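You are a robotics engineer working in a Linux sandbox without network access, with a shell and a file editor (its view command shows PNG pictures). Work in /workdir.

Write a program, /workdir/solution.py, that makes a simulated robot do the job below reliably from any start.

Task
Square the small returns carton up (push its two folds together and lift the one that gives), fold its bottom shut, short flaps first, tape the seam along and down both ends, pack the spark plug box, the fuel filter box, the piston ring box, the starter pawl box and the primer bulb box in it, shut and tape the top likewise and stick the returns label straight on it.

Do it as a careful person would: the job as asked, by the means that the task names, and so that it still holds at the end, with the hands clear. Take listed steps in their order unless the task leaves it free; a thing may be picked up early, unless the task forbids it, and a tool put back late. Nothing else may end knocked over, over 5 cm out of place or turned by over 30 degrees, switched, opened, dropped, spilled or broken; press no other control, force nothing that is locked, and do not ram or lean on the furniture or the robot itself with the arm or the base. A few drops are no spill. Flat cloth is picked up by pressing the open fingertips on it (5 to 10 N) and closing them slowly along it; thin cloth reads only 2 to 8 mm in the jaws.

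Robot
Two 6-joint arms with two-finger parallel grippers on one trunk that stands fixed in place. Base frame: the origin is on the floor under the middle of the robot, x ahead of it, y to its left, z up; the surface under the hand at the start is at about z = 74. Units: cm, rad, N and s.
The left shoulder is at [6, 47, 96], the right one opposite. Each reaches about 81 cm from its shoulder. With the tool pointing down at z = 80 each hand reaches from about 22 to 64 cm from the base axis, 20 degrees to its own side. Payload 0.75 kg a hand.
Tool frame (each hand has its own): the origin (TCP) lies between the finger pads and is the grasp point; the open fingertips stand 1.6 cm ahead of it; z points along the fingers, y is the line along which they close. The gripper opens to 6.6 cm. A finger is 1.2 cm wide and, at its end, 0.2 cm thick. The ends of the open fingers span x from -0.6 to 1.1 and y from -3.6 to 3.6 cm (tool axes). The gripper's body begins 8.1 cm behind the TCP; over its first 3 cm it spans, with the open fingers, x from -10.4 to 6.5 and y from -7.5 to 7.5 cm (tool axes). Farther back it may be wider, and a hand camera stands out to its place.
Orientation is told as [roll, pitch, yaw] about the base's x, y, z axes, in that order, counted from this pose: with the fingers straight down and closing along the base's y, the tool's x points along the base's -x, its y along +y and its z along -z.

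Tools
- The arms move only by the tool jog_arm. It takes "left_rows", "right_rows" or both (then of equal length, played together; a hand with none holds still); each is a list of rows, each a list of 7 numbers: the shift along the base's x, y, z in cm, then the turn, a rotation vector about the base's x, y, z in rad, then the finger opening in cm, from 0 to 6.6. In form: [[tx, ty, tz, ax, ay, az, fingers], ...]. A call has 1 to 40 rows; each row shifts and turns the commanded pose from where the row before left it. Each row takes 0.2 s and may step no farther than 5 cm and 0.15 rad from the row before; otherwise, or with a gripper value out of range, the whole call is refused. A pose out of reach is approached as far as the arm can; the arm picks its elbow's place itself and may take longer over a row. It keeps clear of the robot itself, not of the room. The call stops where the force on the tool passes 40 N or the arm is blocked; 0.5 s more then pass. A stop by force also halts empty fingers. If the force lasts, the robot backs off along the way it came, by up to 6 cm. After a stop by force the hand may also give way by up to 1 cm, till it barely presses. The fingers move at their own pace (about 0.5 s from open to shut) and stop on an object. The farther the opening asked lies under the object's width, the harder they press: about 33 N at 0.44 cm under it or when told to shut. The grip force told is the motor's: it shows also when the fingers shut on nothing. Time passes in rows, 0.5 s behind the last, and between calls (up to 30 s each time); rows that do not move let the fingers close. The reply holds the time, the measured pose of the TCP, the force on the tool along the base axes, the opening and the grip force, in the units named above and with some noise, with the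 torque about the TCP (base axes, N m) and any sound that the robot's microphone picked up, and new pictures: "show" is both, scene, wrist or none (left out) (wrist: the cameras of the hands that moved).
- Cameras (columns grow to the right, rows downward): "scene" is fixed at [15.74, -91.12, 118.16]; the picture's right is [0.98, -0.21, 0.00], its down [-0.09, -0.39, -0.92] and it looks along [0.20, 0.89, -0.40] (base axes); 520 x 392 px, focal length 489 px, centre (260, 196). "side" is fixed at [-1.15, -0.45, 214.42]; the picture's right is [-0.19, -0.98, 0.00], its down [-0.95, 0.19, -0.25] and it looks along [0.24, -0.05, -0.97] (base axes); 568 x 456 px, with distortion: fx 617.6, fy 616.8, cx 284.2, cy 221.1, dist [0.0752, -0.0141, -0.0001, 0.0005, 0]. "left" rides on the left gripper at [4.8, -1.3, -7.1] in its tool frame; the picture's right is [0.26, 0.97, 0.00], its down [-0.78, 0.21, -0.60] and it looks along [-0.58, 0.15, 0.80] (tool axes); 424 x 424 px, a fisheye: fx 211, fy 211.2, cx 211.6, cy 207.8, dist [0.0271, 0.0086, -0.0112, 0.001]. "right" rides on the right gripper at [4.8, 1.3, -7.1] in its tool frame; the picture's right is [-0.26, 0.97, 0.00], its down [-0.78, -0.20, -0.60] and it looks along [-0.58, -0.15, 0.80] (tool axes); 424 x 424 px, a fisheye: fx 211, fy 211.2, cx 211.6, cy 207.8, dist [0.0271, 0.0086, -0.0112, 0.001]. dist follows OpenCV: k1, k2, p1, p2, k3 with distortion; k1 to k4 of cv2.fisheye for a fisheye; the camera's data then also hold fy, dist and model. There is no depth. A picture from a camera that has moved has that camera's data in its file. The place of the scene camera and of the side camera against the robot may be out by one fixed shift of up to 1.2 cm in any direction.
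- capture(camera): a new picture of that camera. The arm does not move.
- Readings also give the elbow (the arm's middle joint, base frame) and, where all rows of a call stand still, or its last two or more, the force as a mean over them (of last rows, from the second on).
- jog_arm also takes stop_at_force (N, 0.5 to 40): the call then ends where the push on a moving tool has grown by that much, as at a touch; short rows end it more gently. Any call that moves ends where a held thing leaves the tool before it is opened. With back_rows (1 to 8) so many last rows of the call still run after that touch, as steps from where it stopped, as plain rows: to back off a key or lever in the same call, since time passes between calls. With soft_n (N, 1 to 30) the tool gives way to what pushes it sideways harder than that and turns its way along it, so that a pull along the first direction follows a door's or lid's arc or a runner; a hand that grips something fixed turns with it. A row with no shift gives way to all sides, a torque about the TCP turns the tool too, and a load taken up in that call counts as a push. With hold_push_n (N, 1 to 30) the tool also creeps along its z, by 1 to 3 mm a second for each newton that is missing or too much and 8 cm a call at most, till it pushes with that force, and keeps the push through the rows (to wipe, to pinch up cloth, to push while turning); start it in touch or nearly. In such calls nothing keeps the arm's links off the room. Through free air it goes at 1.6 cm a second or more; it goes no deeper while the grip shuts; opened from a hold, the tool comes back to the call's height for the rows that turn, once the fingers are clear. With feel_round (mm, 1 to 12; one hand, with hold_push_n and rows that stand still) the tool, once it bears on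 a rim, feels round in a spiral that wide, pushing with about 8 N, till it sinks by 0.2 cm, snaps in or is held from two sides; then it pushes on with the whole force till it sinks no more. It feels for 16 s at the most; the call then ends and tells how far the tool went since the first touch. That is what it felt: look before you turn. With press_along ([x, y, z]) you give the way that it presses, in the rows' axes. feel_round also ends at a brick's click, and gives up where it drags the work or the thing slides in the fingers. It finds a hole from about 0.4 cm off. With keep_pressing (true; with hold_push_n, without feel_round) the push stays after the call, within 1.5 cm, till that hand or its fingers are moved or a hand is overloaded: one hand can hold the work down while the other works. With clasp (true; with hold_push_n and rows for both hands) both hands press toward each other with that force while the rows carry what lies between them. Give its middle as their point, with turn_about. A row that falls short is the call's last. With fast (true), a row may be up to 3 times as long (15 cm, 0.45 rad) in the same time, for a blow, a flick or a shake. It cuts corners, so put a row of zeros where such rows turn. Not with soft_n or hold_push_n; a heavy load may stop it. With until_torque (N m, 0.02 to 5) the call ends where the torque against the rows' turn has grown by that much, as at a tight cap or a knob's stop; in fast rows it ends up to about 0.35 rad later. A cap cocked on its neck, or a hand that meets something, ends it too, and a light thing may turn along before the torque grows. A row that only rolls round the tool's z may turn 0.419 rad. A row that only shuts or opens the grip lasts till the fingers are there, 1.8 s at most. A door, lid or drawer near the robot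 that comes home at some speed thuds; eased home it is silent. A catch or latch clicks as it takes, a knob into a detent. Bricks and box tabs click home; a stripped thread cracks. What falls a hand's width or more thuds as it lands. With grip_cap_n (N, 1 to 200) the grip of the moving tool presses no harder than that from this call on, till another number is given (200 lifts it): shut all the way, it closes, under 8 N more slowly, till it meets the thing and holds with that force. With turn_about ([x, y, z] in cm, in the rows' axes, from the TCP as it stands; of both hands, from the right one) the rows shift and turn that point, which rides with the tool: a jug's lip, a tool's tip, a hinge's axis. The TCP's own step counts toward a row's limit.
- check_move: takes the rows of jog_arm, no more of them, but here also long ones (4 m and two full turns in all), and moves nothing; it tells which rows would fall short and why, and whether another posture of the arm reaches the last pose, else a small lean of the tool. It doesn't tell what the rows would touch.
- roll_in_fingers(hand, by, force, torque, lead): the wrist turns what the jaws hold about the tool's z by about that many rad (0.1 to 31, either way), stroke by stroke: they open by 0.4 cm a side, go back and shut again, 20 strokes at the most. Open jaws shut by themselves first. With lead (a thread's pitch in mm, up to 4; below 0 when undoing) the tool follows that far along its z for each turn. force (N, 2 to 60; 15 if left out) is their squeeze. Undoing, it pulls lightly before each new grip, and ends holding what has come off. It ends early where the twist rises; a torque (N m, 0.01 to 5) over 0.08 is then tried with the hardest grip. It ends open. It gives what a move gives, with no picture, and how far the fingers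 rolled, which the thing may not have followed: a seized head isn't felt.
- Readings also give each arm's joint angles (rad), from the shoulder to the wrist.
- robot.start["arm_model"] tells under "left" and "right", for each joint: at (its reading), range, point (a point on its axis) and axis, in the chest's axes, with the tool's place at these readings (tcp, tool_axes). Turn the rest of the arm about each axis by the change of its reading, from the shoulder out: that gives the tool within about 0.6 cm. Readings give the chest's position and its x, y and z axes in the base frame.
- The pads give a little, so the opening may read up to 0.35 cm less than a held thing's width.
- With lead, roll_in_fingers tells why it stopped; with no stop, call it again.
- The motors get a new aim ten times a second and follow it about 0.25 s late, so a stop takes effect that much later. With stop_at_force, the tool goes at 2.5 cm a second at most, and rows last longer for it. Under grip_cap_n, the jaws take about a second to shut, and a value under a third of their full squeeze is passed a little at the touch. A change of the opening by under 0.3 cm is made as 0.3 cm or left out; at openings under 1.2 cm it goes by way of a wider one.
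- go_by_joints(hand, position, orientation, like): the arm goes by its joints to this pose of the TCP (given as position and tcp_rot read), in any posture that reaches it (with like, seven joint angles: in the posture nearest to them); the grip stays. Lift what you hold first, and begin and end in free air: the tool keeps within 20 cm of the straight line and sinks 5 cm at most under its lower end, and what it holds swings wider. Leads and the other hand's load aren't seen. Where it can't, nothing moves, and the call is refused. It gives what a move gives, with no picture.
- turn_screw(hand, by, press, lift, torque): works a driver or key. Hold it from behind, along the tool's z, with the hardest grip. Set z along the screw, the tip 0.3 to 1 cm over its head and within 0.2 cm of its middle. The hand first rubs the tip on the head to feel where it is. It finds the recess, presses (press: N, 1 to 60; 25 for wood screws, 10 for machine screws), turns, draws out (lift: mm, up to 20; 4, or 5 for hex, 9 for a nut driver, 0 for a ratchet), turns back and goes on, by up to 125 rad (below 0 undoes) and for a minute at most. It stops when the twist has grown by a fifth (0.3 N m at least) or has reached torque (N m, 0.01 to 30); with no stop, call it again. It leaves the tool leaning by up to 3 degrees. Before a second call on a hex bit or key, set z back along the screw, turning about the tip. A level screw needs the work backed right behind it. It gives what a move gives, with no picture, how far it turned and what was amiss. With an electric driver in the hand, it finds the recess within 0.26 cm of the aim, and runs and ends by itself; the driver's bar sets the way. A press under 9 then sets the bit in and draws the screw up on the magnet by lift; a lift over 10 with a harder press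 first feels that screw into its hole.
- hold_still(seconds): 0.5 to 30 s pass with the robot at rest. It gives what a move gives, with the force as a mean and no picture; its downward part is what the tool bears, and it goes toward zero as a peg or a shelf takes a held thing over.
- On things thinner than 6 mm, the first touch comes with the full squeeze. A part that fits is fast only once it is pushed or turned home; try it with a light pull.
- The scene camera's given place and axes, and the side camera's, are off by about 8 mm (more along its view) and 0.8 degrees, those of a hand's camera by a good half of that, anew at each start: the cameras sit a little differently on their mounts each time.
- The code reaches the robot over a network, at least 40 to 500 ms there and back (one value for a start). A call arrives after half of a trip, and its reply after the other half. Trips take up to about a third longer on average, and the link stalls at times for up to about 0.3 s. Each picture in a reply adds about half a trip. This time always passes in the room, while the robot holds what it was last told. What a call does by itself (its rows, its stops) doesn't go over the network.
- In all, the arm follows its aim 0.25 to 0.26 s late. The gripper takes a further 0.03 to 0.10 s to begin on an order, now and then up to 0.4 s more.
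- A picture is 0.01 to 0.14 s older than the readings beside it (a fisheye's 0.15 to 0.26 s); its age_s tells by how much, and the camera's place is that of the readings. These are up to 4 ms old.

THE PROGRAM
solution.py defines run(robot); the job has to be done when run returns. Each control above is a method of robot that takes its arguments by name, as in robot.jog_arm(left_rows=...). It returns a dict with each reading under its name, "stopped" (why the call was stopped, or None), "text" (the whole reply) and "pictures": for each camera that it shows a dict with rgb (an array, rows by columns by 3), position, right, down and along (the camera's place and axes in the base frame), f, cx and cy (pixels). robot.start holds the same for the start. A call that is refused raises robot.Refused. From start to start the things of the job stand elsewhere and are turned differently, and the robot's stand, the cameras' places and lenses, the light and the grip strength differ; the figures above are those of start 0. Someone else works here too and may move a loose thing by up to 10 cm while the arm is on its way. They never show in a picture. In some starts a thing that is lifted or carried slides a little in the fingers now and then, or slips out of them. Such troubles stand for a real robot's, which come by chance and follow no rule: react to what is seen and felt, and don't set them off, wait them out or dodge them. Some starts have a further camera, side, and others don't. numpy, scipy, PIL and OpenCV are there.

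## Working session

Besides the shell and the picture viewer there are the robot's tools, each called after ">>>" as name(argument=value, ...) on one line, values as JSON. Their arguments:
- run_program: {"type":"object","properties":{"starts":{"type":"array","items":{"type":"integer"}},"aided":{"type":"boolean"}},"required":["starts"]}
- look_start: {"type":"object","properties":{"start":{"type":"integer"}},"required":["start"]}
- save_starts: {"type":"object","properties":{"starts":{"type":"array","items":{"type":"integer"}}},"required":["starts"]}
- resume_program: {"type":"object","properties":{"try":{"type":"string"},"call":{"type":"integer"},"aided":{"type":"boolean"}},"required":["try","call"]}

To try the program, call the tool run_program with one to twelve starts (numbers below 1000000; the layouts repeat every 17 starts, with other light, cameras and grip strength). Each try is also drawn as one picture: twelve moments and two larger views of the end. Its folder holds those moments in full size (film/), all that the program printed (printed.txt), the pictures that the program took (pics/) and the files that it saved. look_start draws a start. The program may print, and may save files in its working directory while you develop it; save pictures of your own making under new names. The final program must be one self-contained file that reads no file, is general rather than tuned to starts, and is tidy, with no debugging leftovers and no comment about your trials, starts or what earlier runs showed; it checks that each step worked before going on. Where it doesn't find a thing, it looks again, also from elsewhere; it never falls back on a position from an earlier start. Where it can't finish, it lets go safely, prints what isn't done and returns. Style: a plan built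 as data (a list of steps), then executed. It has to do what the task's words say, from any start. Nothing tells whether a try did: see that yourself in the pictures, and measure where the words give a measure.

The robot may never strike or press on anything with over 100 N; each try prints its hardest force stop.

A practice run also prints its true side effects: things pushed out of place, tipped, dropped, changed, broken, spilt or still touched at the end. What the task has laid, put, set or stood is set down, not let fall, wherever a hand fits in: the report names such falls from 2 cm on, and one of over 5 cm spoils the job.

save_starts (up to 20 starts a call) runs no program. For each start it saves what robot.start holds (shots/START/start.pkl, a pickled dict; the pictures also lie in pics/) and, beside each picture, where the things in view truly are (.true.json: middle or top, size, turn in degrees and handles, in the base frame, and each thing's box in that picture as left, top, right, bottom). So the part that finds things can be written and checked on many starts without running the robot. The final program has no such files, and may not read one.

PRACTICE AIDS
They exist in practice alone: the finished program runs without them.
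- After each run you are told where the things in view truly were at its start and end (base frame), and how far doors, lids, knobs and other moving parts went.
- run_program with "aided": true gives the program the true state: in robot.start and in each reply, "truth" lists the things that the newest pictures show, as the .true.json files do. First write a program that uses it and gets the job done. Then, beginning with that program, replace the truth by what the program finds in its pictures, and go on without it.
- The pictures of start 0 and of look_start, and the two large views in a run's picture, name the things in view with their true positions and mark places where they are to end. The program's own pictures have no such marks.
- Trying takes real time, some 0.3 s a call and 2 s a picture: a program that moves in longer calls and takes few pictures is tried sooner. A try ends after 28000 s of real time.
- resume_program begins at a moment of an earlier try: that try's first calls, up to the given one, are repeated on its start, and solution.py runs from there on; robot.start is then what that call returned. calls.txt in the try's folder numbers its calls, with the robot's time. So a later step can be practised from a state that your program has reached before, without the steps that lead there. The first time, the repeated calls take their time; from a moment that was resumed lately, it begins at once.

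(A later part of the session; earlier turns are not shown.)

```bash
cd /workdir && cat src/a_geometry.py src/b_arms.py
```

```text
import collections
import copy
import itertools
import math
import re

import cv2
import numpy as np
from scipy.optimize import least_squares, minimize
from scipy.spatial.transform import Rotation

# ---------------------------------------------------------------- geometry

EX, EY, EZ = np.eye(3)
TABLE, MAT = 74.0, 74.2


class Failed(Exception):
    """A step could not be done."""


class Stopped(Failed):
    """The robot broke a move off."""


def vec(*values):
    return np.array(values, float)


def norm(v):
    return float(np.linalg.norm(v))


def unit(v):
    return np.asarray(v, float) / norm(v)


def sind(deg):
    return math.sin(math.radians(deg))


def cosd(deg):
    return math.cos(math.radians(deg))


def wrap(deg, period=360):
    return (deg + period / 2) % period - period / 2


def heading(deg):
    return vec(cosd(deg), sind(deg), 0)


def azimuth(v):
    return math.degrees(math.atan2(v[1], v[0]))


def turned(rotvec):
    return Rotation.from_rotvec(rotvec).as_matrix()


def rot(axis, deg):
    return turned(unit(axis) * math.radians(deg))


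def rotvec(R):
    return Rotation.from_matrix(R).as_rotvec()


def tool(z, x=None, y=None):
    """Tool axes with the fingers along z and its x (camera side) or y (closing line) as near as can be to the one given."""
    z = unit(z)
    y = np.cross(z, x) if y is None else np.asarray(y, float)
    y = unit(y - z * (y @ z))
    return np.column_stack([np.cross(y, z), y, z])


def leaning(toward, deg):
    """The direction that points down and by so many degrees toward a level direction."""
    return -EZ * cosd(deg) + toward * sind(deg)


def between(a, b, t):
    return a[0] + (b[0] - a[0]) * t, turned(rotvec(b[1] @ a[1].T) * t) @ a[1]


class Solid:
    """A box with its middle, its axes (columns) and its size."""

    def __init__(self, middle, axes, size):
        self.p, self.R, self.half = np.asarray(middle, float), np.asarray(axes, float), np.asarray(size, float) / 2

    def distance(self, points):
        d = np.abs((points - self.p) @ self.R) - self.half
        return np.linalg.norm(np.maximum(d, 0), axis=-1) + np.minimum(d.max(-1), 0)

    def hides(self, eye, points, short=0.3):
        """Which of the points lie behind this box as seen from the eye."""
        o, d = (eye - self.p) @ self.R, (points - eye) @ self.R
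        d = np.where(np.abs(d) < 1e-9, 1e-9, d)
        a, b = (-self.half - o) / d, (self.half - o) / d
        enter, leave = np.minimum(a, b).max(-1), np.maximum(a, b).min(-1)
        return (enter < leave) & (leave > 0) & (enter < 1 - short / np.linalg.norm(d, axis=-1))

    def outline(self):
        return self.half[:2] * np.array([(1, 1), (-1, 1), (-1, -1), (1, -1)])

    def corners(self):
        return self.p + np.array([(*corner, z) for corner in self.outline() for z in (-self.half[2], self.half[2])]) @ self.R.T

    def marks(self, eye, spacing):
        """Points on the edges that face the eye (in halves of the size) and each one's direction, in the solid's own axes."""
        e, h, corners = (eye - self.p) @ self.R, self.half[2], self.outline()
        onward = np.roll(corners, -1, 0)
        facing = ((onward - corners)[:, ::-1] * vec(1, -1) * (e[:2] - corners)).sum(1) > 0
        thick, lines = self.half.min() > 0.3, []
        for a, b, side, before in zip(corners, onward, facing, np.roll(facing, 1)):
            lines += [((*a, s * h), (*b, s * h)) for s in (-1, 1) if side != (s * e[2] > h) or side and thick]
            lines += [((*a, -h), (*a, h))] * int(side != before or side and thick and len(corners) == 4)
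        a, b = np.array(lines).transpose(1, 0, 2)
        lengths = np.linalg.norm(b - a, axis=1)
        counts = np.ceil(lengths / spacing - 0.3).astype(int)
        shares = np.concatenate([(np.arange(n) + 0.5) / max(n, 1) for n in counts])
        a, b, lengths = (np.repeat(v, counts, axis=0) for v in (a, b, lengths))
        return (a + (b - a) * shares[:, None]) / self.half, (b - a) / lengths[:, None]


class Drum(Solid):
    """A cylinder along the z of its axes."""

    def outline(self):
        return self.half[0] * np.array([heading(a)[:2] for a in range(0, 360, 15)])

    def distance(self, points):
        q = (points - self.p) @ self.R
        return np.maximum(np.hypot(q[..., 0], q[..., 1]) - self.half[0], np.abs(q[..., 2]) - self.half[2])

    def hides(self, eye, points, short=0.3):
        return Solid(self.p, self.R, self.half * vec(1.6, 1.6, 2)).hides(eye, points, short)


# ---------------------------------------------------------------- arms

HANDS = ('left', 'right')
SIDE = {'left': -1, 'right': 1}
OPEN = 6.6
UPPER, BEND, FORE, WRIST = math.hypot(30, 6), math.atan2(6, 30), 30.0, 20.0
LOW = vec(-3.05, -1.80, 0.06, -3.05, -1.82, -3.05)
HIGH = vec(3.05, 1.21, 3.08, 3.05, 2.18, 3.05)
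FRICTION = np.radians([0.16, 0.48, 0.11, 0.17, 0.25, 0.14])  # how far each joint trails its aim
LOADED = np.radians([0, 0.082, 0.082, 0, 0, 0])  # and how much farther for each N m on it
SAG = np.radians([0, 0.188, 0.094, 0.5, 0.4, 0.9])  # how far each N m bends it
STRAIGHT = 0.13  # rad: a wrist bent by less counts as straight
TIP = vec(0.3, 0, 1.6)  # the point between the fingertips, from the TCP: every pose below is that of this point
DOWN = np.diag([-1.0, 1.0, -1.0])
EMPTY = 0.0, np.zeros(3)
# How far an arm's build is likely to be off: its joints' zeros, its camera's turn and place, its foot's tilt and place, its links' lengths.
FLAWS = np.r_[np.radians([1.2, 0.5, 0.5, 4, 4, 4]), np.radians([0.4] * 3), [0.5] * 3, np.radians([0.3] * 2), 0.5, 0.3, 0.3, 0.15, 0.15]


def about_z(a):
    c, s = math.cos(a), math.sin(a)
    return np.array([[c, -s, 0], [s, c, 0], [0, 0, 1.0]])


def about_y(a):
    c, s = math.cos(a), math.sin(a)
    return np.array([[c, 0, s], [0, 1.0, 0], [-s, 0, c]])


def shoulder(hand):
    return vec(6, -47 * SIDE[hand], 96)


def hand_for(place):
    return 'left' if place[1] > 0 else 'right'


def links(hand, q):
    """Elbow, wrist and tool axes at these joint angles."""
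    s = SIDE[hand]
    waist = about_z(s * q[0])
    elbow = shoulder(hand) + UPPER * (waist @ about_y(q[1] + BEND))[:, 2]
    fore = waist @ about_y(q[1] + q[2])
    return elbow, elbow + FORE * fore[:, 2], fore @ about_z(s * q[3]) @ about_y(q[4]) @ about_z(s * q[5])


def forward(hand, q):
    _, wrist, R = links(hand, q)
    return wrist + R @ (TIP + WRIST * EZ), R


def inverse(hand, p, R, near=None, bent=False):
    """Joint angles for a pose, and the margin to the nearest limit (below zero: out of reach).
    The wrist is bent forward, or back if so asked, or whichever is nearer to the angles given."""
    s = SIDE[hand]
    w = p - R @ (TIP + WRIST * EZ) - shoulder(hand)
    spare = (UPPER + FORE - 0.6 - norm(w)) / 10
    d = min(max(norm(w), 5), UPPER + FORE - 0.3)
    waist = math.atan2(w[1], w[0])
    lean = math.atan2(math.hypot(w[0], w[1]), w[2])
    upper = lean - math.acos((UPPER ** 2 + d * d - FORE ** 2) / (2 * UPPER * d)) - BEND
    fore = lean + math.acos((FORE ** 2 + d * d - UPPER ** 2) / (2 * FORE * d))
    M = (about_z(waist) @ about_y(fore)).T @ R
    pitch = math.acos(np.clip(M[2, 2], -1, 1))
    roll, spin = s * math.atan2(M[1, 2], M[0, 2]), s * math.atan2(M[2, 1], -M[2, 0])
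    q = vec(s * waist, upper, fore - upper, roll, pitch, spin)
    flipped = vec(*q[:3], wrap(roll + math.pi, math.tau), -pitch, wrap(spin + math.pi, math.tau))
    if bent or near is not None and np.abs(flipped - near).sum() < np.abs(q - near).sum():
        q = flipped
    return q, min(spare, (q - LOW).min(), (HIGH - q).min())


def within_reach(hand, p, R):
    """The pose, with the tool leaned away from its shoulder as far as the arm's length asks."""
    for _ in range(20):
        w = p - R @ (TIP + WRIST * EZ) - shoulder(hand)
        if norm(w) < 58.5:
            break
        R = turned(unit(np.cross(R[:, 2], w)) * (norm(w) - 58.45) / 22) @ R
    return p, R


def weight_moments(hand, q, load):
    """What the arm's own weight and its load (kg, and where in the hand) do to each joint, in N m."""
    s, top = SIDE[hand], shoulder(hand)
    elbow, wrist, R = links(hand, q)
    level = about_z(s * q[0])[:, 1]
    fore = (wrist - elbow) / FORE
    axes = (s * EZ, level, level, s * fore, rot(fore, s * math.degrees(q[3])) @ level, s * R[:, 2])
    masses = ((0.8, (top + elbow) / 2, 2), (0.85, (elbow + wrist) / 2, 3), (0.9, wrist + R @ vec(-1.5, 0, 9), 6),
              (load[0], wrist + R @ (TIP + WRIST * EZ + load[1]), 6))
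    return vec(*(sum(np.cross(at - pivot, -0.098 * mass * EZ) @ axis for mass, at, last in masses if j < last)
                 for j, (pivot, axis) in enumerate(zip((top, top, elbow, elbow, wrist, wrist), axes))))


def hand_points(opening):
    """Points on the outside of a hand, in tool axes from the point between its fingertips."""
    points = []
    for back in (0, 0.7, 1.5, 2.5, 3.5, 4.5, 5.5, 7.3, 9.2):
        half, thick = min(0.6 + 0.37 * back, 3.2), min(0.2 + 0.39 * back, 2.3)
        points += [(x * half, s * (opening / 2 + y * thick), -back) for x in (-1, 0, 1) for y in (0, 1) for s in (-1, 1)]
    points += [(x * (3.0 - 0.12 * abs(y)) - 0.3, y, z) for x in (-1, 0, 1) for y in np.linspace(-7.7, 7.7, 9) for z in (-9.4, -12.5)]
    points += [(x, y, z) for x, z in ((4, -8.6), (5.4, -8.1), (6.3, -9.3), (5.2, -10.6)) for y in (-2.2, 0, 2.2)]
    points += [(x, y, z) for x, z in ((-5.5, -13), (-7, -12), (-8.6, -11.2), (-10.2, -11.6), (-11.2, -13.8), (-7.5, -16)) for y in (-2.3, 0, 2.3)]
    points += [(x, y, z) for x in (-3, 2.6) for y in (-2.8, 2.8) for z in (-15, -18, -21.6, -24)]
    return np.array(points, float)


def arm_solids(hand, q, opening):
    elbow, wrist, R = links(hand, q)
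    parts = (((0, 0, -1.5), (3, opening + 2, 3)), ((0, 0, -6), (6, opening + 4.6, 6.4)), ((-0.3, 0, -10.9), (6, 15.4, 3.3)),
             ((4.6, 0, -9.4), (3.6, 4.6, 2.8)), ((-8, 0, -13.6), (6.4, 4.6, 4.8)), ((-0.3, 0, -18.5), (6, 6, 12)))
    solids = [Solid(wrist + R @ (TIP + WRIST * EZ + middle), R, size) for middle, size in parts]
    level = about_z(SIDE[hand] * q[0])[:, 1]
    return solids + [Solid((a + b) / 2, tool(b - a, y=level), (7, 7, norm(b - a) + 4)) for a, b in ((shoulder(hand), elbow), (elbow, wrist))]


def clearance(hand, qs, outline, solids):
    """For each set of joint angles, the least distance from the hand's outline and the forearm to the solids."""
    points = []
    for q in qs:
        elbow, wrist, R = links(hand, q)
        points.append(np.vstack([wrist + (outline + TIP + WRIST * EZ) @ R.T, np.linspace(elbow, wrist, 6)]))
    radius = np.r_[np.zeros(len(outline)), np.full(6, 3.5)]
    return np.min([(solid.distance(np.array(points)) - radius).min(1) for solid in solids], axis=0)


class Arm:
    """One arm: its flaws, what it was last told, and where it truly is."""

    def __init__(self, hand, reply):
        self.hand = hand
        self.calibrate(np.zeros(len(FLAWS)))
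        self.bias = np.zeros(6)
        self.lead = np.zeros(6)
        self.load = EMPTY
        self.cargo = np.zeros((0, 3))
        self.adrift = False
        self.grip = OPEN
        self.read(reply)
        self.rest()
        self.sent = forward(hand, self.joints - SAG * weight_moments(hand, self.joints, EMPTY))

    def read(self, reply):
        hand = self.hand
        R = Rotation.from_euler('xyz', reply[hand + '_tcp_rot']).as_matrix() @ DOWN
        self.told = np.array(reply[hand + '_position'], float) + R @ TIP, R
        self.joints = np.delete(np.array(reply[hand + '_joint angles'], float), 2)
        self.force = np.array(reply[hand + '_contact_force'], float)
        self.opening = reply[hand + '_opening']

    def calibrate(self, flaws):
        self.offset, self.mount, tilt, self.foot, self.longer = np.split(flaws, (6, 12, 14, 17))
        self.tilt = turned((*tilt, 0))

    def adopt(self, flaws):
        """Goes on from where it is with newly learnt flaws."""
        sent = self.sent
        self.calibrate(flaws)
        self.rest()
        self.sent = sent

    def pose_at(self, q):
        """The hand's true pose at these true joint angles."""
        top, (elbow, wrist, R) = shoulder(self.hand), links(self.hand, q)
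        reach = (elbow - top) * (1 + self.longer[0] / UPPER) + (wrist - elbow) * (1 + self.longer[1] / FORE) + R @ (TIP + WRIST * EZ)
        return top + self.foot + self.tilt @ reach, self.tilt @ R

    def joints_for(self, p, R, near=None, bent=False):
        q = inverse(self.hand, p, R, near, bent)[0]
        return inverse(self.hand, p + forward(self.hand, q)[0] - self.pose_at(q)[0], self.tilt.T @ R, near, bent)

    @property
    def pose(self):
        (p, R), (a, A), (b, B) = self.told, forward(self.hand, self.joints), self.pose_at(self.joints + self.offset)
        return p + b - a, B @ A.T @ R

    @property
    def error(self):
        return self.pose[0] - self.aim[0]

    def rest(self):
        """Take the arm's aim to be where it is, as the robot does after a stop."""
        self.sent, self.aim, self.q = self.told, self.pose, self.joints + self.offset
        self.driven = self.q - self.bias

    def learn(self):
        """In free air, what is left between the aim and the hand is allowed for from now on."""
        self.bias = self.bias + np.clip(self.joints + self.offset - self.q, -0.03, 0.03)

    def command(self, q):
        """The joint angles to ask for in order to get these true ones, with friction and sag allowed for."""
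        self.aim, self.q = self.pose_at(q), q
        driven, moments = q - self.bias, weight_moments(self.hand, q, self.load)
        band = 0.92 * (FRICTION + LOADED * np.abs(moments))
        self.lead, self.driven = np.clip(self.lead + 12 * (driven - self.driven), -band, band), driven
        return np.clip(driven - self.offset + self.lead - SAG * moments, LOW, HIGH)

    def row_to(self, q, grip):
        """The row that takes the hand to these true joint angles, and whether it gets there."""
        self.grip = grip
        p, R = forward(self.hand, self.command(q))
        tcp = self.sent[0] - self.sent[1] @ TIP
        shift, turn = p - R @ TIP - tcp, rotvec(R @ self.sent[1].T)
        share = min(1, 4.9 / (norm(shift) + 1e-9), 0.148 / (norm(turn) + 1e-9))
        R = turned(turn * share) @ self.sent[1]
        self.sent = tcp + shift * share + R @ TIP, R
        return [round(float(v), 5) for v in (*shift * share, *turn * share, grip)], share == 1


class Hands:
    """Moves both arms along true poses."""

    def __init__(self, robot, obstacles):
        self.robot, self.obstacles = robot, obstacles
        self.arms = {hand: Arm(hand, robot.start) for hand in HANDS}
        self.sounds = []

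    def __getitem__(self, hand):
        return self.arms[hand]

    def call(self, name, **arguments):
        try:
            reply = getattr(self.robot, name)(**arguments)
        except self.robot.Refused as refusal:
            raise Failed(str(refusal))
        if 'left_tcp_rot' in reply:
            for arm in self.arms.values():
                arm.read(reply)
        self.sounds += [word for line in re.findall('heard: (.*)', reply['text']) for word in re.findall('[a-z]+', line)]
        return reply

    def heard(self, sound):
        """How often this sound has been heard since it was last asked for."""
        heard, self.sounds = self.sounds.count(sound), [other for other in self.sounds if other != sound]
        return heard

    def play(self, tracks, wait=0):
        """Runs tracks: for each hand a list of joint angles, each with an opening."""
        rows, before = [], {hand: self[hand].q for hand in tracks}
        for k in range(max(map(len, tracks.values()))):
            goal = {hand: track[min(k, len(track) - 1)] for hand, track in tracks.items()}
            n = max(self.rows_between(hand, before[hand], q, 4.4, 0.13) for hand, (q, _) in goal.items())
            rows += [{hand: (before[hand] + (q - before[hand]) * (i + 1) / n, grip) for hand, (q, grip) in goal.items()} for i in range(n)]
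            before = {hand: q for hand, (q, _) in goal.items()}
        rows += rows[-1:] * wait
        while rows:
            straight = lambda row: [hand for hand, (q, _) in row.items() if abs(q[4] - self[hand].offset[4]) < STRAIGHT]
            # With a straight wrist a pose does not tell its joints apart, so that stretch is done by the joints.
            beyond = next((k for k, row in enumerate(rows) if not straight(row)), len(rows) - 1)
            if straight(rows[0]) and all([self.by_joints(hand, q) for hand, (q, _) in rows[beyond].items()]):
                rows = rows[beyond:]
            part = {hand + '_rows': [] for hand in tracks}
            for _ in range(40):
                steps = {hand: self[hand].row_to(*rows[0][hand]) for hand in tracks}
                for hand, (row, _) in steps.items():
                    part[hand + '_rows'].append(row)
                if all(there for _, there in steps.values()):
                    rows.pop(0)
                if not rows or straight(rows[0]):
                    break
            reply = self.call('jog_arm', show='none', **part)
            astray = [hand for hand in tracks if np.abs(self[hand].joints + self[hand].offset - self[hand].q).max() > 0.5]
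            if reply['stopped'] or astray or 'out of reach' in reply['text']:
                for hand, arm in self.arms.items():
                    if not self.by_joints(hand, arm.joints + arm.offset if hand in tracks else arm.q):
                        arm.rest()
                        arm.adrift = True
                raise Stopped(reply['stopped'] or 'the arm fell short')

    def by_joints(self, hand, q):
        """The robot's own move by its joints, which also settles what the arm was last told. Tells whether the robot took it."""
        arm = copy.copy(self[hand])
        joints = arm.command(q)
        p, R = forward(hand, joints)
        try:
            self.call('go_by_joints', hand=hand, position=(p - R @ TIP).tolist(), like=np.insert(joints, 2, 0).tolist(),
                      orientation=Rotation.from_matrix(R @ DOWN).as_euler('xyz').tolist())
        except Failed:
            return False
        self[hand].command(q)
        self[hand].sent, self[hand].adrift = (p, R), False
        return True

    @staticmethod
    def rows_between(hand, a, b, step, turn):
        poses = [forward(hand, a + (b - a) * t) for t in np.linspace(0, 1, 5)]
        longest = max(max(norm(u[0] - v[0]) / step, norm(rotvec(u[1] @ v[1].T)) / turn) for u, v in zip(poses, poses[1:]))
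        return max(1, math.ceil(max(4 * longest, np.abs(b - a).max() / 0.25) - 1e-6))

    def move(self, step=3.0, turn=0.11, wait=0, **paths):
        """Straight lines through the waypoints (position, axes, opening) of each hand; what is left out stays."""
        paths = {hand: path if isinstance(path, list) else [path] for hand, path in paths.items()}
        at = {hand: (*self[hand].aim, self[hand].grip) for hand in paths}
        q = {hand: self[hand].q for hand in paths}
        tracks = {hand: [] for hand in paths}
        for k in range(max(map(len, paths.values()))):
            to = {}
            for hand, path in paths.items():
                point = (*path[min(k, len(path) - 1)], None, None, None)
                to[hand] = tuple(old if new is None else new for old, new in zip(at[hand], point))
            n = max(1, *(math.ceil(max(norm(to[h][0] - at[h][0]) / step, norm(rotvec(to[h][1] @ at[h][1].T)) / turn) - 1e-6) for h in paths))
            for hand in paths:
                for i in range(n):
                    q[hand] = self.solve(hand, between(at[hand], to[hand], (i + 1) / n), q[hand])
                    tracks[hand].append((q[hand], to[hand][2]))
            at = to
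        self.play(tracks, wait)

    def follow(self, poses, **options):
        """Both hands through a list of waypoints, each of which names the hands."""
        self.move(**{hand: [pose[hand] for pose in poses] for hand in poses[0]}, **options)

    def shift(self, step=3.0, **shifts):
        self.move(step=step, **{hand: (self[hand].aim[0] + shift,) for hand, shift in shifts.items()})

    def solve(self, hand, pose, near):
        q, margin = self[hand].joints_for(*pose, near)
        if margin < -0.15 or np.abs(q - near).max() > 2.0:
            raise Failed('the %s hand cannot get there' % hand)
        return q

    def room(self, route, grips, solids):
        """By how much a route of joint angles keeps more than its due distance from the solids and from the other arm."""
        samples = {hand: [self[hand].q] for hand in HANDS}
        for a, b in zip(route, route[1:]):
            n = max(self.rows_between(hand, a[hand], b[hand], 3, 0.2) for hand in a)
            for hand in HANDS:
                samples[hand] += list(np.linspace(a[hand], b[hand], n + 1)[1:]) if hand in a else [self[hand].q] * n
        spare = 9
        for hand, other in (HANDS, HANDS[::-1]):
            if hand in grips:
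                qs, outline = samples[hand], np.vstack([hand_points(grips[hand])[::2], self[hand].cargo])
                gaps = np.minimum(clearance(hand, qs, outline, solids), [
                    clearance(hand, [q], outline, arm_solids(other, o, grips.get(other, self[other].grip)))[0] for q, o in zip(qs, samples[other])])
                steps = np.arange(len(qs))
                due = np.minimum(3, np.minimum(gaps[0] + 0.3 * steps, gaps[-1] + 0.3 * steps[::-1]))
                strain = max(weight_moments(hand, q, self[hand].load)[1] for q in qs[1:-1] or qs)
                spare = min(spare, (gaps - due).min(), 12.5 - strain)
        return spare

    def swing(self, bent=False, **goals):
        """A move through free air, evenly in all joints, by a detour where something is in the way."""
        grips = {hand: goal[2] if len(goal) > 2 else self[hand].grip for hand, goal in goals.items()}
        start, end = {hand: self[hand].q for hand in goals}, {hand: self[hand].joints_for(*goal[:2], bent=bent)[0] for hand, goal in goals.items()}
        solids, rng = self.obstacles(), np.random.default_rng(0)

        def raised(qs, up):
            poses = {hand: forward(hand, q) for hand, q in qs.items()}
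            return {hand: np.clip(inverse(hand, *within_reach(hand, p + up * EZ, R), qs[hand])[0], LOW + 0.1, HIGH - 0.1) for hand, (p, R) in poses.items()}

        def routes():
            yield start, end
            for up in (5, 10, 16):
                yield start, raised(start, up), raised(end, up), end
            for k in range(60):
                a, b = raised(start, rng.uniform(0, 12)), raised(end, rng.uniform(0, 12))
                via = {hand: (a[hand] + b[hand]) / 2 + rng.normal(vec(-0.5, -0.5, -0.3, 0, 0, 0)) * (0.15 + k / 150) for hand in goals}
                yield start, a, {hand: np.clip(q, LOW + 0.1, HIGH - 0.1) for hand, q in via.items()}, b, end

        best = -99, None
        for route in routes():
            best = max(best, (self.room(route, grips, solids), route), key=lambda pair: pair[0])
            if best[0] > -0.5:
                break
        if best[0] < -2.5:
            raise Failed('there is no way for the %s hand' % ' and '.join(goals))
        self.play({hand: [(qs[hand], grips[hand]) for qs in best[1][1:]] for hand in goals}, 1)
        for hand in goals:
            if self[hand].adrift:
                self.by_joints(hand, self[hand].q)
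            self[hand].learn()

    def settle(self, tolerance=0.15, **goals):
        """A move that ends in free air, with what the soft joints leave over taken out."""
        hands = [hand for hand in HANDS if hand in goals]
        self.move(wait=1, **goals)
        for _ in range(3):
            hands = [hand for hand in hands if norm(self[hand].error) > tolerance]
            if not hands:
                break
            for hand in hands:
                self[hand].learn()
            self.move(wait=1, **{hand: () for hand in hands})
```

```bash
cd /workdir && cat src/c_carton.py src/d1_camera.py
```

```text
# ---------------------------------------------------------------- the carton

LONG, SHORT, BOARD = 22.0, 15.0, 0.35  # inside measures and the board's thickness
HINGE = {'long': 5.03, 'short': 4.68}  # from the middle to the flaps' hinges
FLAP = 7.55
RIM = HINGE['long'] + BOARD / 2
FLOOR = MAT + 2 * BOARD  # the height of its floor when it stands upright
WALLS = ('front', 'right', 'back', 'left')


class Carton:
    """The carton's middle, its axes (x along the front wall to its left, y from the front wall inward, z from bottom to top),
    the angle between the front and right walls (0 flat, 90 square) and each flap's angle (0 in line with its wall, 90 shut)."""

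    def __init__(self, p, R, angle=90.0):
        self.p, self.R, self.angle = p, R, angle
        self.flaps = {(wall, end): 0.0 for wall in WALLS for end in (-1, 1)}

    def wall(self, name):
        """The middle of a wall's inner face, its outward normal, its level direction and its width."""
        long, short = self.R[:, 0], self.R @ vec(-cosd(self.angle), sind(self.angle), 0)
        along, across, width, depth = (long, short, LONG, SHORT) if name in ('front', 'back') else (short, long, SHORT, LONG)
        across = across * (1 if name in ('back', 'left') else -1)
        out = np.cross(self.R[:, 2], along)
        return self.p + across * depth / 2, out * np.sign(out @ across), along, width

    def flap(self, name, end, angle=None):
        """The middle of a flap's hinge, the way from it to the free edge, and the flap's outward normal."""
        middle, out, _, width = self.wall(name)
        angle = self.flaps[name, end] if angle is None else angle
        up = end * self.R[:, 2]
        hinge = middle + out * BOARD / 2 + up * HINGE['long' if width == LONG else 'short']
        return hinge, up * cosd(angle) - out * sind(angle), out * cosd(angle) + up * sind(angle)

    @property
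    def seam(self):
        return unit(self.R[:, 0] * vec(1, 1, 0))

    @property
    def across(self):
        """The level direction square to the seam, away from the robot."""
        return np.cross(self.seam, EZ)

    @property
    def up(self):
        """The end that is uppermost: -1 for the bottom, 1 for the top."""
        return 1 if self.R[2, 2] > 0 else -1

    @property
    def top(self):
        return self.p + RIM * EZ

    def facing(self, seam):
        """The same carton, which looks alike from both sides, with its walls named so that its seam runs about this way."""
        if self.seam @ heading(seam) > 0:
            return self
        other = Carton(self.p, self.R * vec(-1, -1, 1), self.angle)
        other.flaps = {(WALLS[WALLS.index(wall) - 2], end): angle for (wall, end), angle in self.flaps.items()}
        return other

    def long_wall(self, hand):
        """The long wall on this hand's side."""
        return 'front' if (hand == 'left') == (self.up > 0) else 'back'

    def panels(self):
        solids = {}
        for name in WALLS:
            middle, out, along, width = self.wall(name)
            height = 2 * HINGE['long' if width == LONG else 'short']
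            solids[name] = Solid(middle + out * BOARD / 2, np.column_stack([along, self.R[:, 2], out]), (width, height, BOARD))
            for end in (-1, 1):
                hinge, way, normal = self.flap(name, end)
                solids[name, end] = Solid(hinge + way * FLAP / 2, np.column_stack([along, way, normal]), (width - 0.5, FLAP, BOARD))
        return solids


# ---------------------------------------------------------------- the other things

# The tape gun's axes: toward its nose, toward the side where the tape runs, and up as it lies on the table.
ROLLER, ROLLER_RADIUS, GUN_HALF = vec(14.2, -5.1, 0), 1.15, 2.9
GUN_GRASP, GUN_WIDTH, GUN_MASS = vec(-6.0, -1.7, -1.9), 2.2, 0.45
BOXES = {'spark plug box': (8.8, 2.6, 2.6), 'fuel filter box': (7.5, 3.8, 3.4), 'piston ring box': (5.2, 5.2, 2.0),
         'starter pawl box': (6.4, 4.2, 2.4), 'primer bulb box': (4.2, 4.0, 3.2)}
LABEL, FEEDER_TOP, PINCH = (11.4, 7.6), 81.5, 1.5

# ---------------------------------------------------------------- the hands' cameras

MAT_HALF, MAT_GRID = vec(16, 21), 2.0


def sample(image, pixels):
    """The image's values at these pixels (column, row); zero outside it."""
    flat = np.clip(pixels.reshape(-1, 2), -9, 999).astype(np.float32)
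    rows = np.vstack([flat, np.zeros((1024 - len(flat) % 1024, 2), np.float32)]).reshape(-1, 1024, 2)
    values = cv2.remap(image, rows, None, cv2.INTER_LINEAR).reshape(-1, *image.shape[2:])
    return values[:len(flat)].reshape(pixels.shape[:-1] + image.shape[2:])


def ramp(value, zero, one):
    return np.clip((value - zero) / (one - zero), 0, 1)


def shades(tone):
    """From the logarithms of red, green and blue: how light a colour is, how red against green, and how yellow against blue."""
    r, g, b = np.moveaxis(tone, -1, 0)
    return (r + g + b) / 3, r - g, g - b


class View:
    """A picture of a hand's fisheye camera, and where that camera truly was."""

    def __init__(self, arm, other, picture):
        self.arm, self.other = copy.copy(arm), copy.copy(other)
        rgb = cv2.GaussianBlur(picture['rgb'].astype(np.float32), (0, 0), 0.6) + 10
        self.tone = np.log(rgb)
        self.slopes = [cv2.Sobel(rgb, -1, *order, scale=1 / 8) for order in ((1, 0), (0, 1))]
        self.focal, self.centre, self.dist = vec(picture['f'], picture['fy']), vec(picture['cx'], picture['cy']), np.array(picture['dist'])
        p, R = arm.told
        axes = Rotation.from_matrix(np.column_stack([picture['right'], picture['down'], picture['along']])).as_matrix()
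        self.seat = R.T @ (picture['position'] - p), R.T @ axes
        self.place()
        self.mask()

    def place(self):
        (p, R), mount = self.arm.pose, self.arm.mount
        self.p, self.R = p + R @ (self.seat[0] + mount[3:]), R @ turned(mount[:3]) @ self.seat[1]

    def stretch(self, angle):
        k, square = self.dist, angle * angle
        return 1 + square * (k[0] + square * (k[1] + square * (k[2] + square * k[3])))

    def project(self, points):
        q = (points - self.p) @ self.R
        aside = np.hypot(q[..., 0], q[..., 1]) + 1e-9
        angle = np.minimum(np.arctan2(aside, q[..., 2]), 1.5)
        return q[..., :2] * (angle * self.stretch(angle) / aside)[..., None] * self.focal + self.centre

    def rays(self, pixels):
        m = (pixels - self.centre) / self.focal
        radius = angle = np.linalg.norm(m, axis=-1, keepdims=True) + 1e-9
        for _ in range(4):
            angle = radius / self.stretch(angle)
        return np.concatenate([m / radius * np.sin(angle), np.cos(angle)], -1) @ self.R.T

    def on_level(self, pixels, z):
        """Where these pixels' rays come down to a height."""
        rays = self.rays(pixels)
        return self.p + rays * ((z - self.p[2]) / np.minimum(rays[..., 2:], -0.02))

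    def normals(self, points, along):
        """For points on lines: their pixels, and the picture's direction square to each line."""
        pixels = self.project(points)
        t = self.project(points + 0.05 * along) - pixels
        return pixels, t[..., ::-1] * vec(-1, 1) / (np.linalg.norm(t, axis=-1, keepdims=True) + 1e-9)

    def blank(self, points):
        """Leaves out of the picture what a convex thing with these points covers."""
        points = points[(points - self.p) @ self.R[:, 2] > 0]
        if len(points):
            hull = cv2.convexHull(self.project(points).astype(np.int32))
            cv2.fillConvexPoly(self.clear, hull, 0)
            cv2.polylines(self.clear, [hull], True, 0, 11)

    def mask(self):
        """Marks what is clear to see: all but the picture's rim, the hand's own fingers and the other arm."""
        self.clear = np.zeros(self.tone.shape[:2], np.float32)
        cv2.circle(self.clear, self.centre.astype(int), int(1.08 * self.focal[0]), 1, -1)
        self.clear[[0, -1]] = self.clear[:, [0, -1]] = 0
        (p, R), other, fingers = self.arm.pose, self.other, hand_points(self.arm.opening + 0.01)[:108]
        for side in (-1, 1):
            self.blank(p + fingers[fingers[:, 1] * side > 0] @ R.T)
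        for solid in arm_solids(other.hand, other.joints + other.offset, other.opening):
            self.blank(solid.corners())


def is_mat(tone):
    light, red, yellow = shades(tone)
    return ramp(red, -0.1, -0.25) * ramp(yellow, -0.1, 0) * ramp(light, 3.2, 3.6)


def is_warm(tone):
    light, red, _ = shades(tone)
    return ramp(red, 0, 0.06) * ramp(light, 3.9, 4.2)


def mat_outline(view):
    """Pixels on the edge of the green in a picture, and a step outward from each."""
    green = cv2.GaussianBlur(cv2.morphologyEx(is_mat(view.tone), cv2.MORPH_CLOSE, np.ones((5, 5))), (0, 0), 2)
    pixels = np.vstack([np.zeros((0, 1, 2))] + [c for c in cv2.findContours(np.uint8(green > 0.5), cv2.RETR_LIST, cv2.CHAIN_APPROX_NONE)[0] if len(c) > 60])[::4, 0]
    out = np.column_stack([sample(green, pixels - d) - sample(green, pixels + d) for d in np.eye(2)])
    out /= np.linalg.norm(out, axis=1, keepdims=True) + 1e-9
    keep = (is_warm(sample(view.tone, pixels + 4 * out)) > 0.5) & (sample(view.clear, pixels + 4 * out) > 0.9)
    return pixels[keep], out[keep]


def mat_edges(view, outline, middle):
    """Pairs the outline's pixels with the mat's four edges: points from the mat's middle, their pixels and the picture's normals there."""
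    pixels, out = outline
    at = view.on_level(pixels, MAT) - middle
    along = view.on_level(pixels + out[:, ::-1] * vec(-1, 1), MAT) - middle - at
    across = np.abs(along[:, 1::-1]) > 0.95 * np.linalg.norm(along, axis=1, keepdims=True)
    outward = (view.on_level(pixels + out, MAT) - middle - at)[:, :2] * at[:, :2] > 0
    keep = (across & outward & (np.abs(np.abs(at[:, :2]) - MAT_HALF) < 12) & (np.abs(at[:, 1::-1]) < MAT_HALF[::-1] + 8)).any(1)
    at[:, :2] = np.where(across, np.sign(at[:, :2]) * MAT_HALF, at[:, :2])
    return at[keep], pixels[keep], view.normals(at[keep] + middle, along[keep])[1]


def mat_lines(view, middle, reach):
    """Finds the mat's printed lines and its edges near where they should be, and tells them like mat_edges."""
    points, ways = [], []
    for k, way in enumerate((EX, EY)):
        for a in np.arange(-MAT_HALF[k], MAT_HALF[k] + 0.1, MAT_GRID):
            row = [a * way + b * (EX + EY - way) for b in np.arange(1 - MAT_HALF[1 - k], MAT_HALF[1 - k], MAT_GRID)]
            points, ways = points + row, ways + [way * (1 if a > 0 else -1)] * len(row)
    points, ways, steps = np.array(points), np.array(ways), np.linspace(-reach - 0.3, reach + 0.3, 21)
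    along, rim = np.cross(EZ, ways), (np.abs(points[:, :2]) == MAT_HALF).any(1)
    pixels = view.project(middle + points[:, None, None] + steps[:, None, None] * ways[:, None, None] + vec(-0.45, -0.15, 0.15, 0.45)[:, None] * along[:, None, None])
    tone = sample(view.tone, pixels).mean(2)
    light, green = np.exp(tone[..., :2]).mean(2), is_mat(tone)
    response = np.where(rim[:, None], np.gradient(light, axis=1), light - (light[:, :1] + light[:, -1:]) / 2)
    best = response[:, 1:-1].argmax(1) + 1
    a, b, c = np.take_along_axis(response, best[:, None] + (-1, 0, 1), 1).T
    shift = steps[best] + (steps[1] - steps[0]) * np.clip((a - c) / (2 * (a - 2 * b + c) - 1e-9), -1, 1)
    keep = (b > 4) & (green[:, 0] > 0.8) & np.where(rim, is_warm(tone[:, -1]) > 0.8, (green[:, -1] > 0.8) & (green.min(1) > 0.1))
    keep &= (sample(view.clear, pixels).min((1, 2)) > 0.9) & (np.linalg.norm(pixels[:, 0, 0] - pixels[:, -1, 0], axis=1) > 7 * (reach + 0.3))
    return points[keep], *view.normals(middle + points[keep] + shift[keep, None] * ways[keep], along[keep])


def calibrate(views):
    """From pictures of the mat: each arm's flaws, the mat's middle, and how well they fit in pixels."""
    spread = np.r_[FLAWS, FLAWS, 8, 8]
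    outlines = [mat_outline(view) for view in views]
    guess = np.median(np.vstack([view.on_level(pixels, MAT) for view, (pixels, _) in zip(views, outlines)]), axis=0)

    def apply(x):
        flaws = dict(zip(HANDS, (x * spread)[:-2].reshape(2, -1)))
        for view in views:
            view.arm.calibrate(flaws[view.arm.hand])
            view.place()
        return flaws, guess + vec(*(x * spread)[-2:], 0)

    def misfits(x):
        middle = apply(x)[1]
        return np.concatenate([((view.project(at + middle) - pixels) * normals).sum(1) for view, (at, pixels, normals) in zip(views, pairs)])

    x = np.zeros(len(spread))
    for scale, reach in ((30, 0), (15, 0), (8, 0), (4, 0), (2, 0), (1.5, 0), (1.5, 0.6), (1, 0.5), (0.6, 0.4), (0.6, 0.4)):
        middle = apply(x)[1]
        pairs = [mat_lines(view, middle, reach) if reach else mat_edges(view, outline, middle) for view, outline in zip(views, outlines)]
        J = np.column_stack([misfits(x + 1e-3 * d) for d in np.eye(len(x))])
        r, step = misfits(x), np.zeros(len(x))
        J = (J - r[:, None]) / 1e-3
        for _ in range(8):
            weights = 0.2 / (scale ** 2 + (r + J @ step) ** 2)
            step = -np.linalg.solve(J.T @ (J * weights[:, None]) + np.eye(len(x)), J.T @ (r * weights) + x)
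        x = x + step
    r = misfits(x)
    return *apply(x), np.median(np.abs(r)) if len(r) > 500 else 9.0
```

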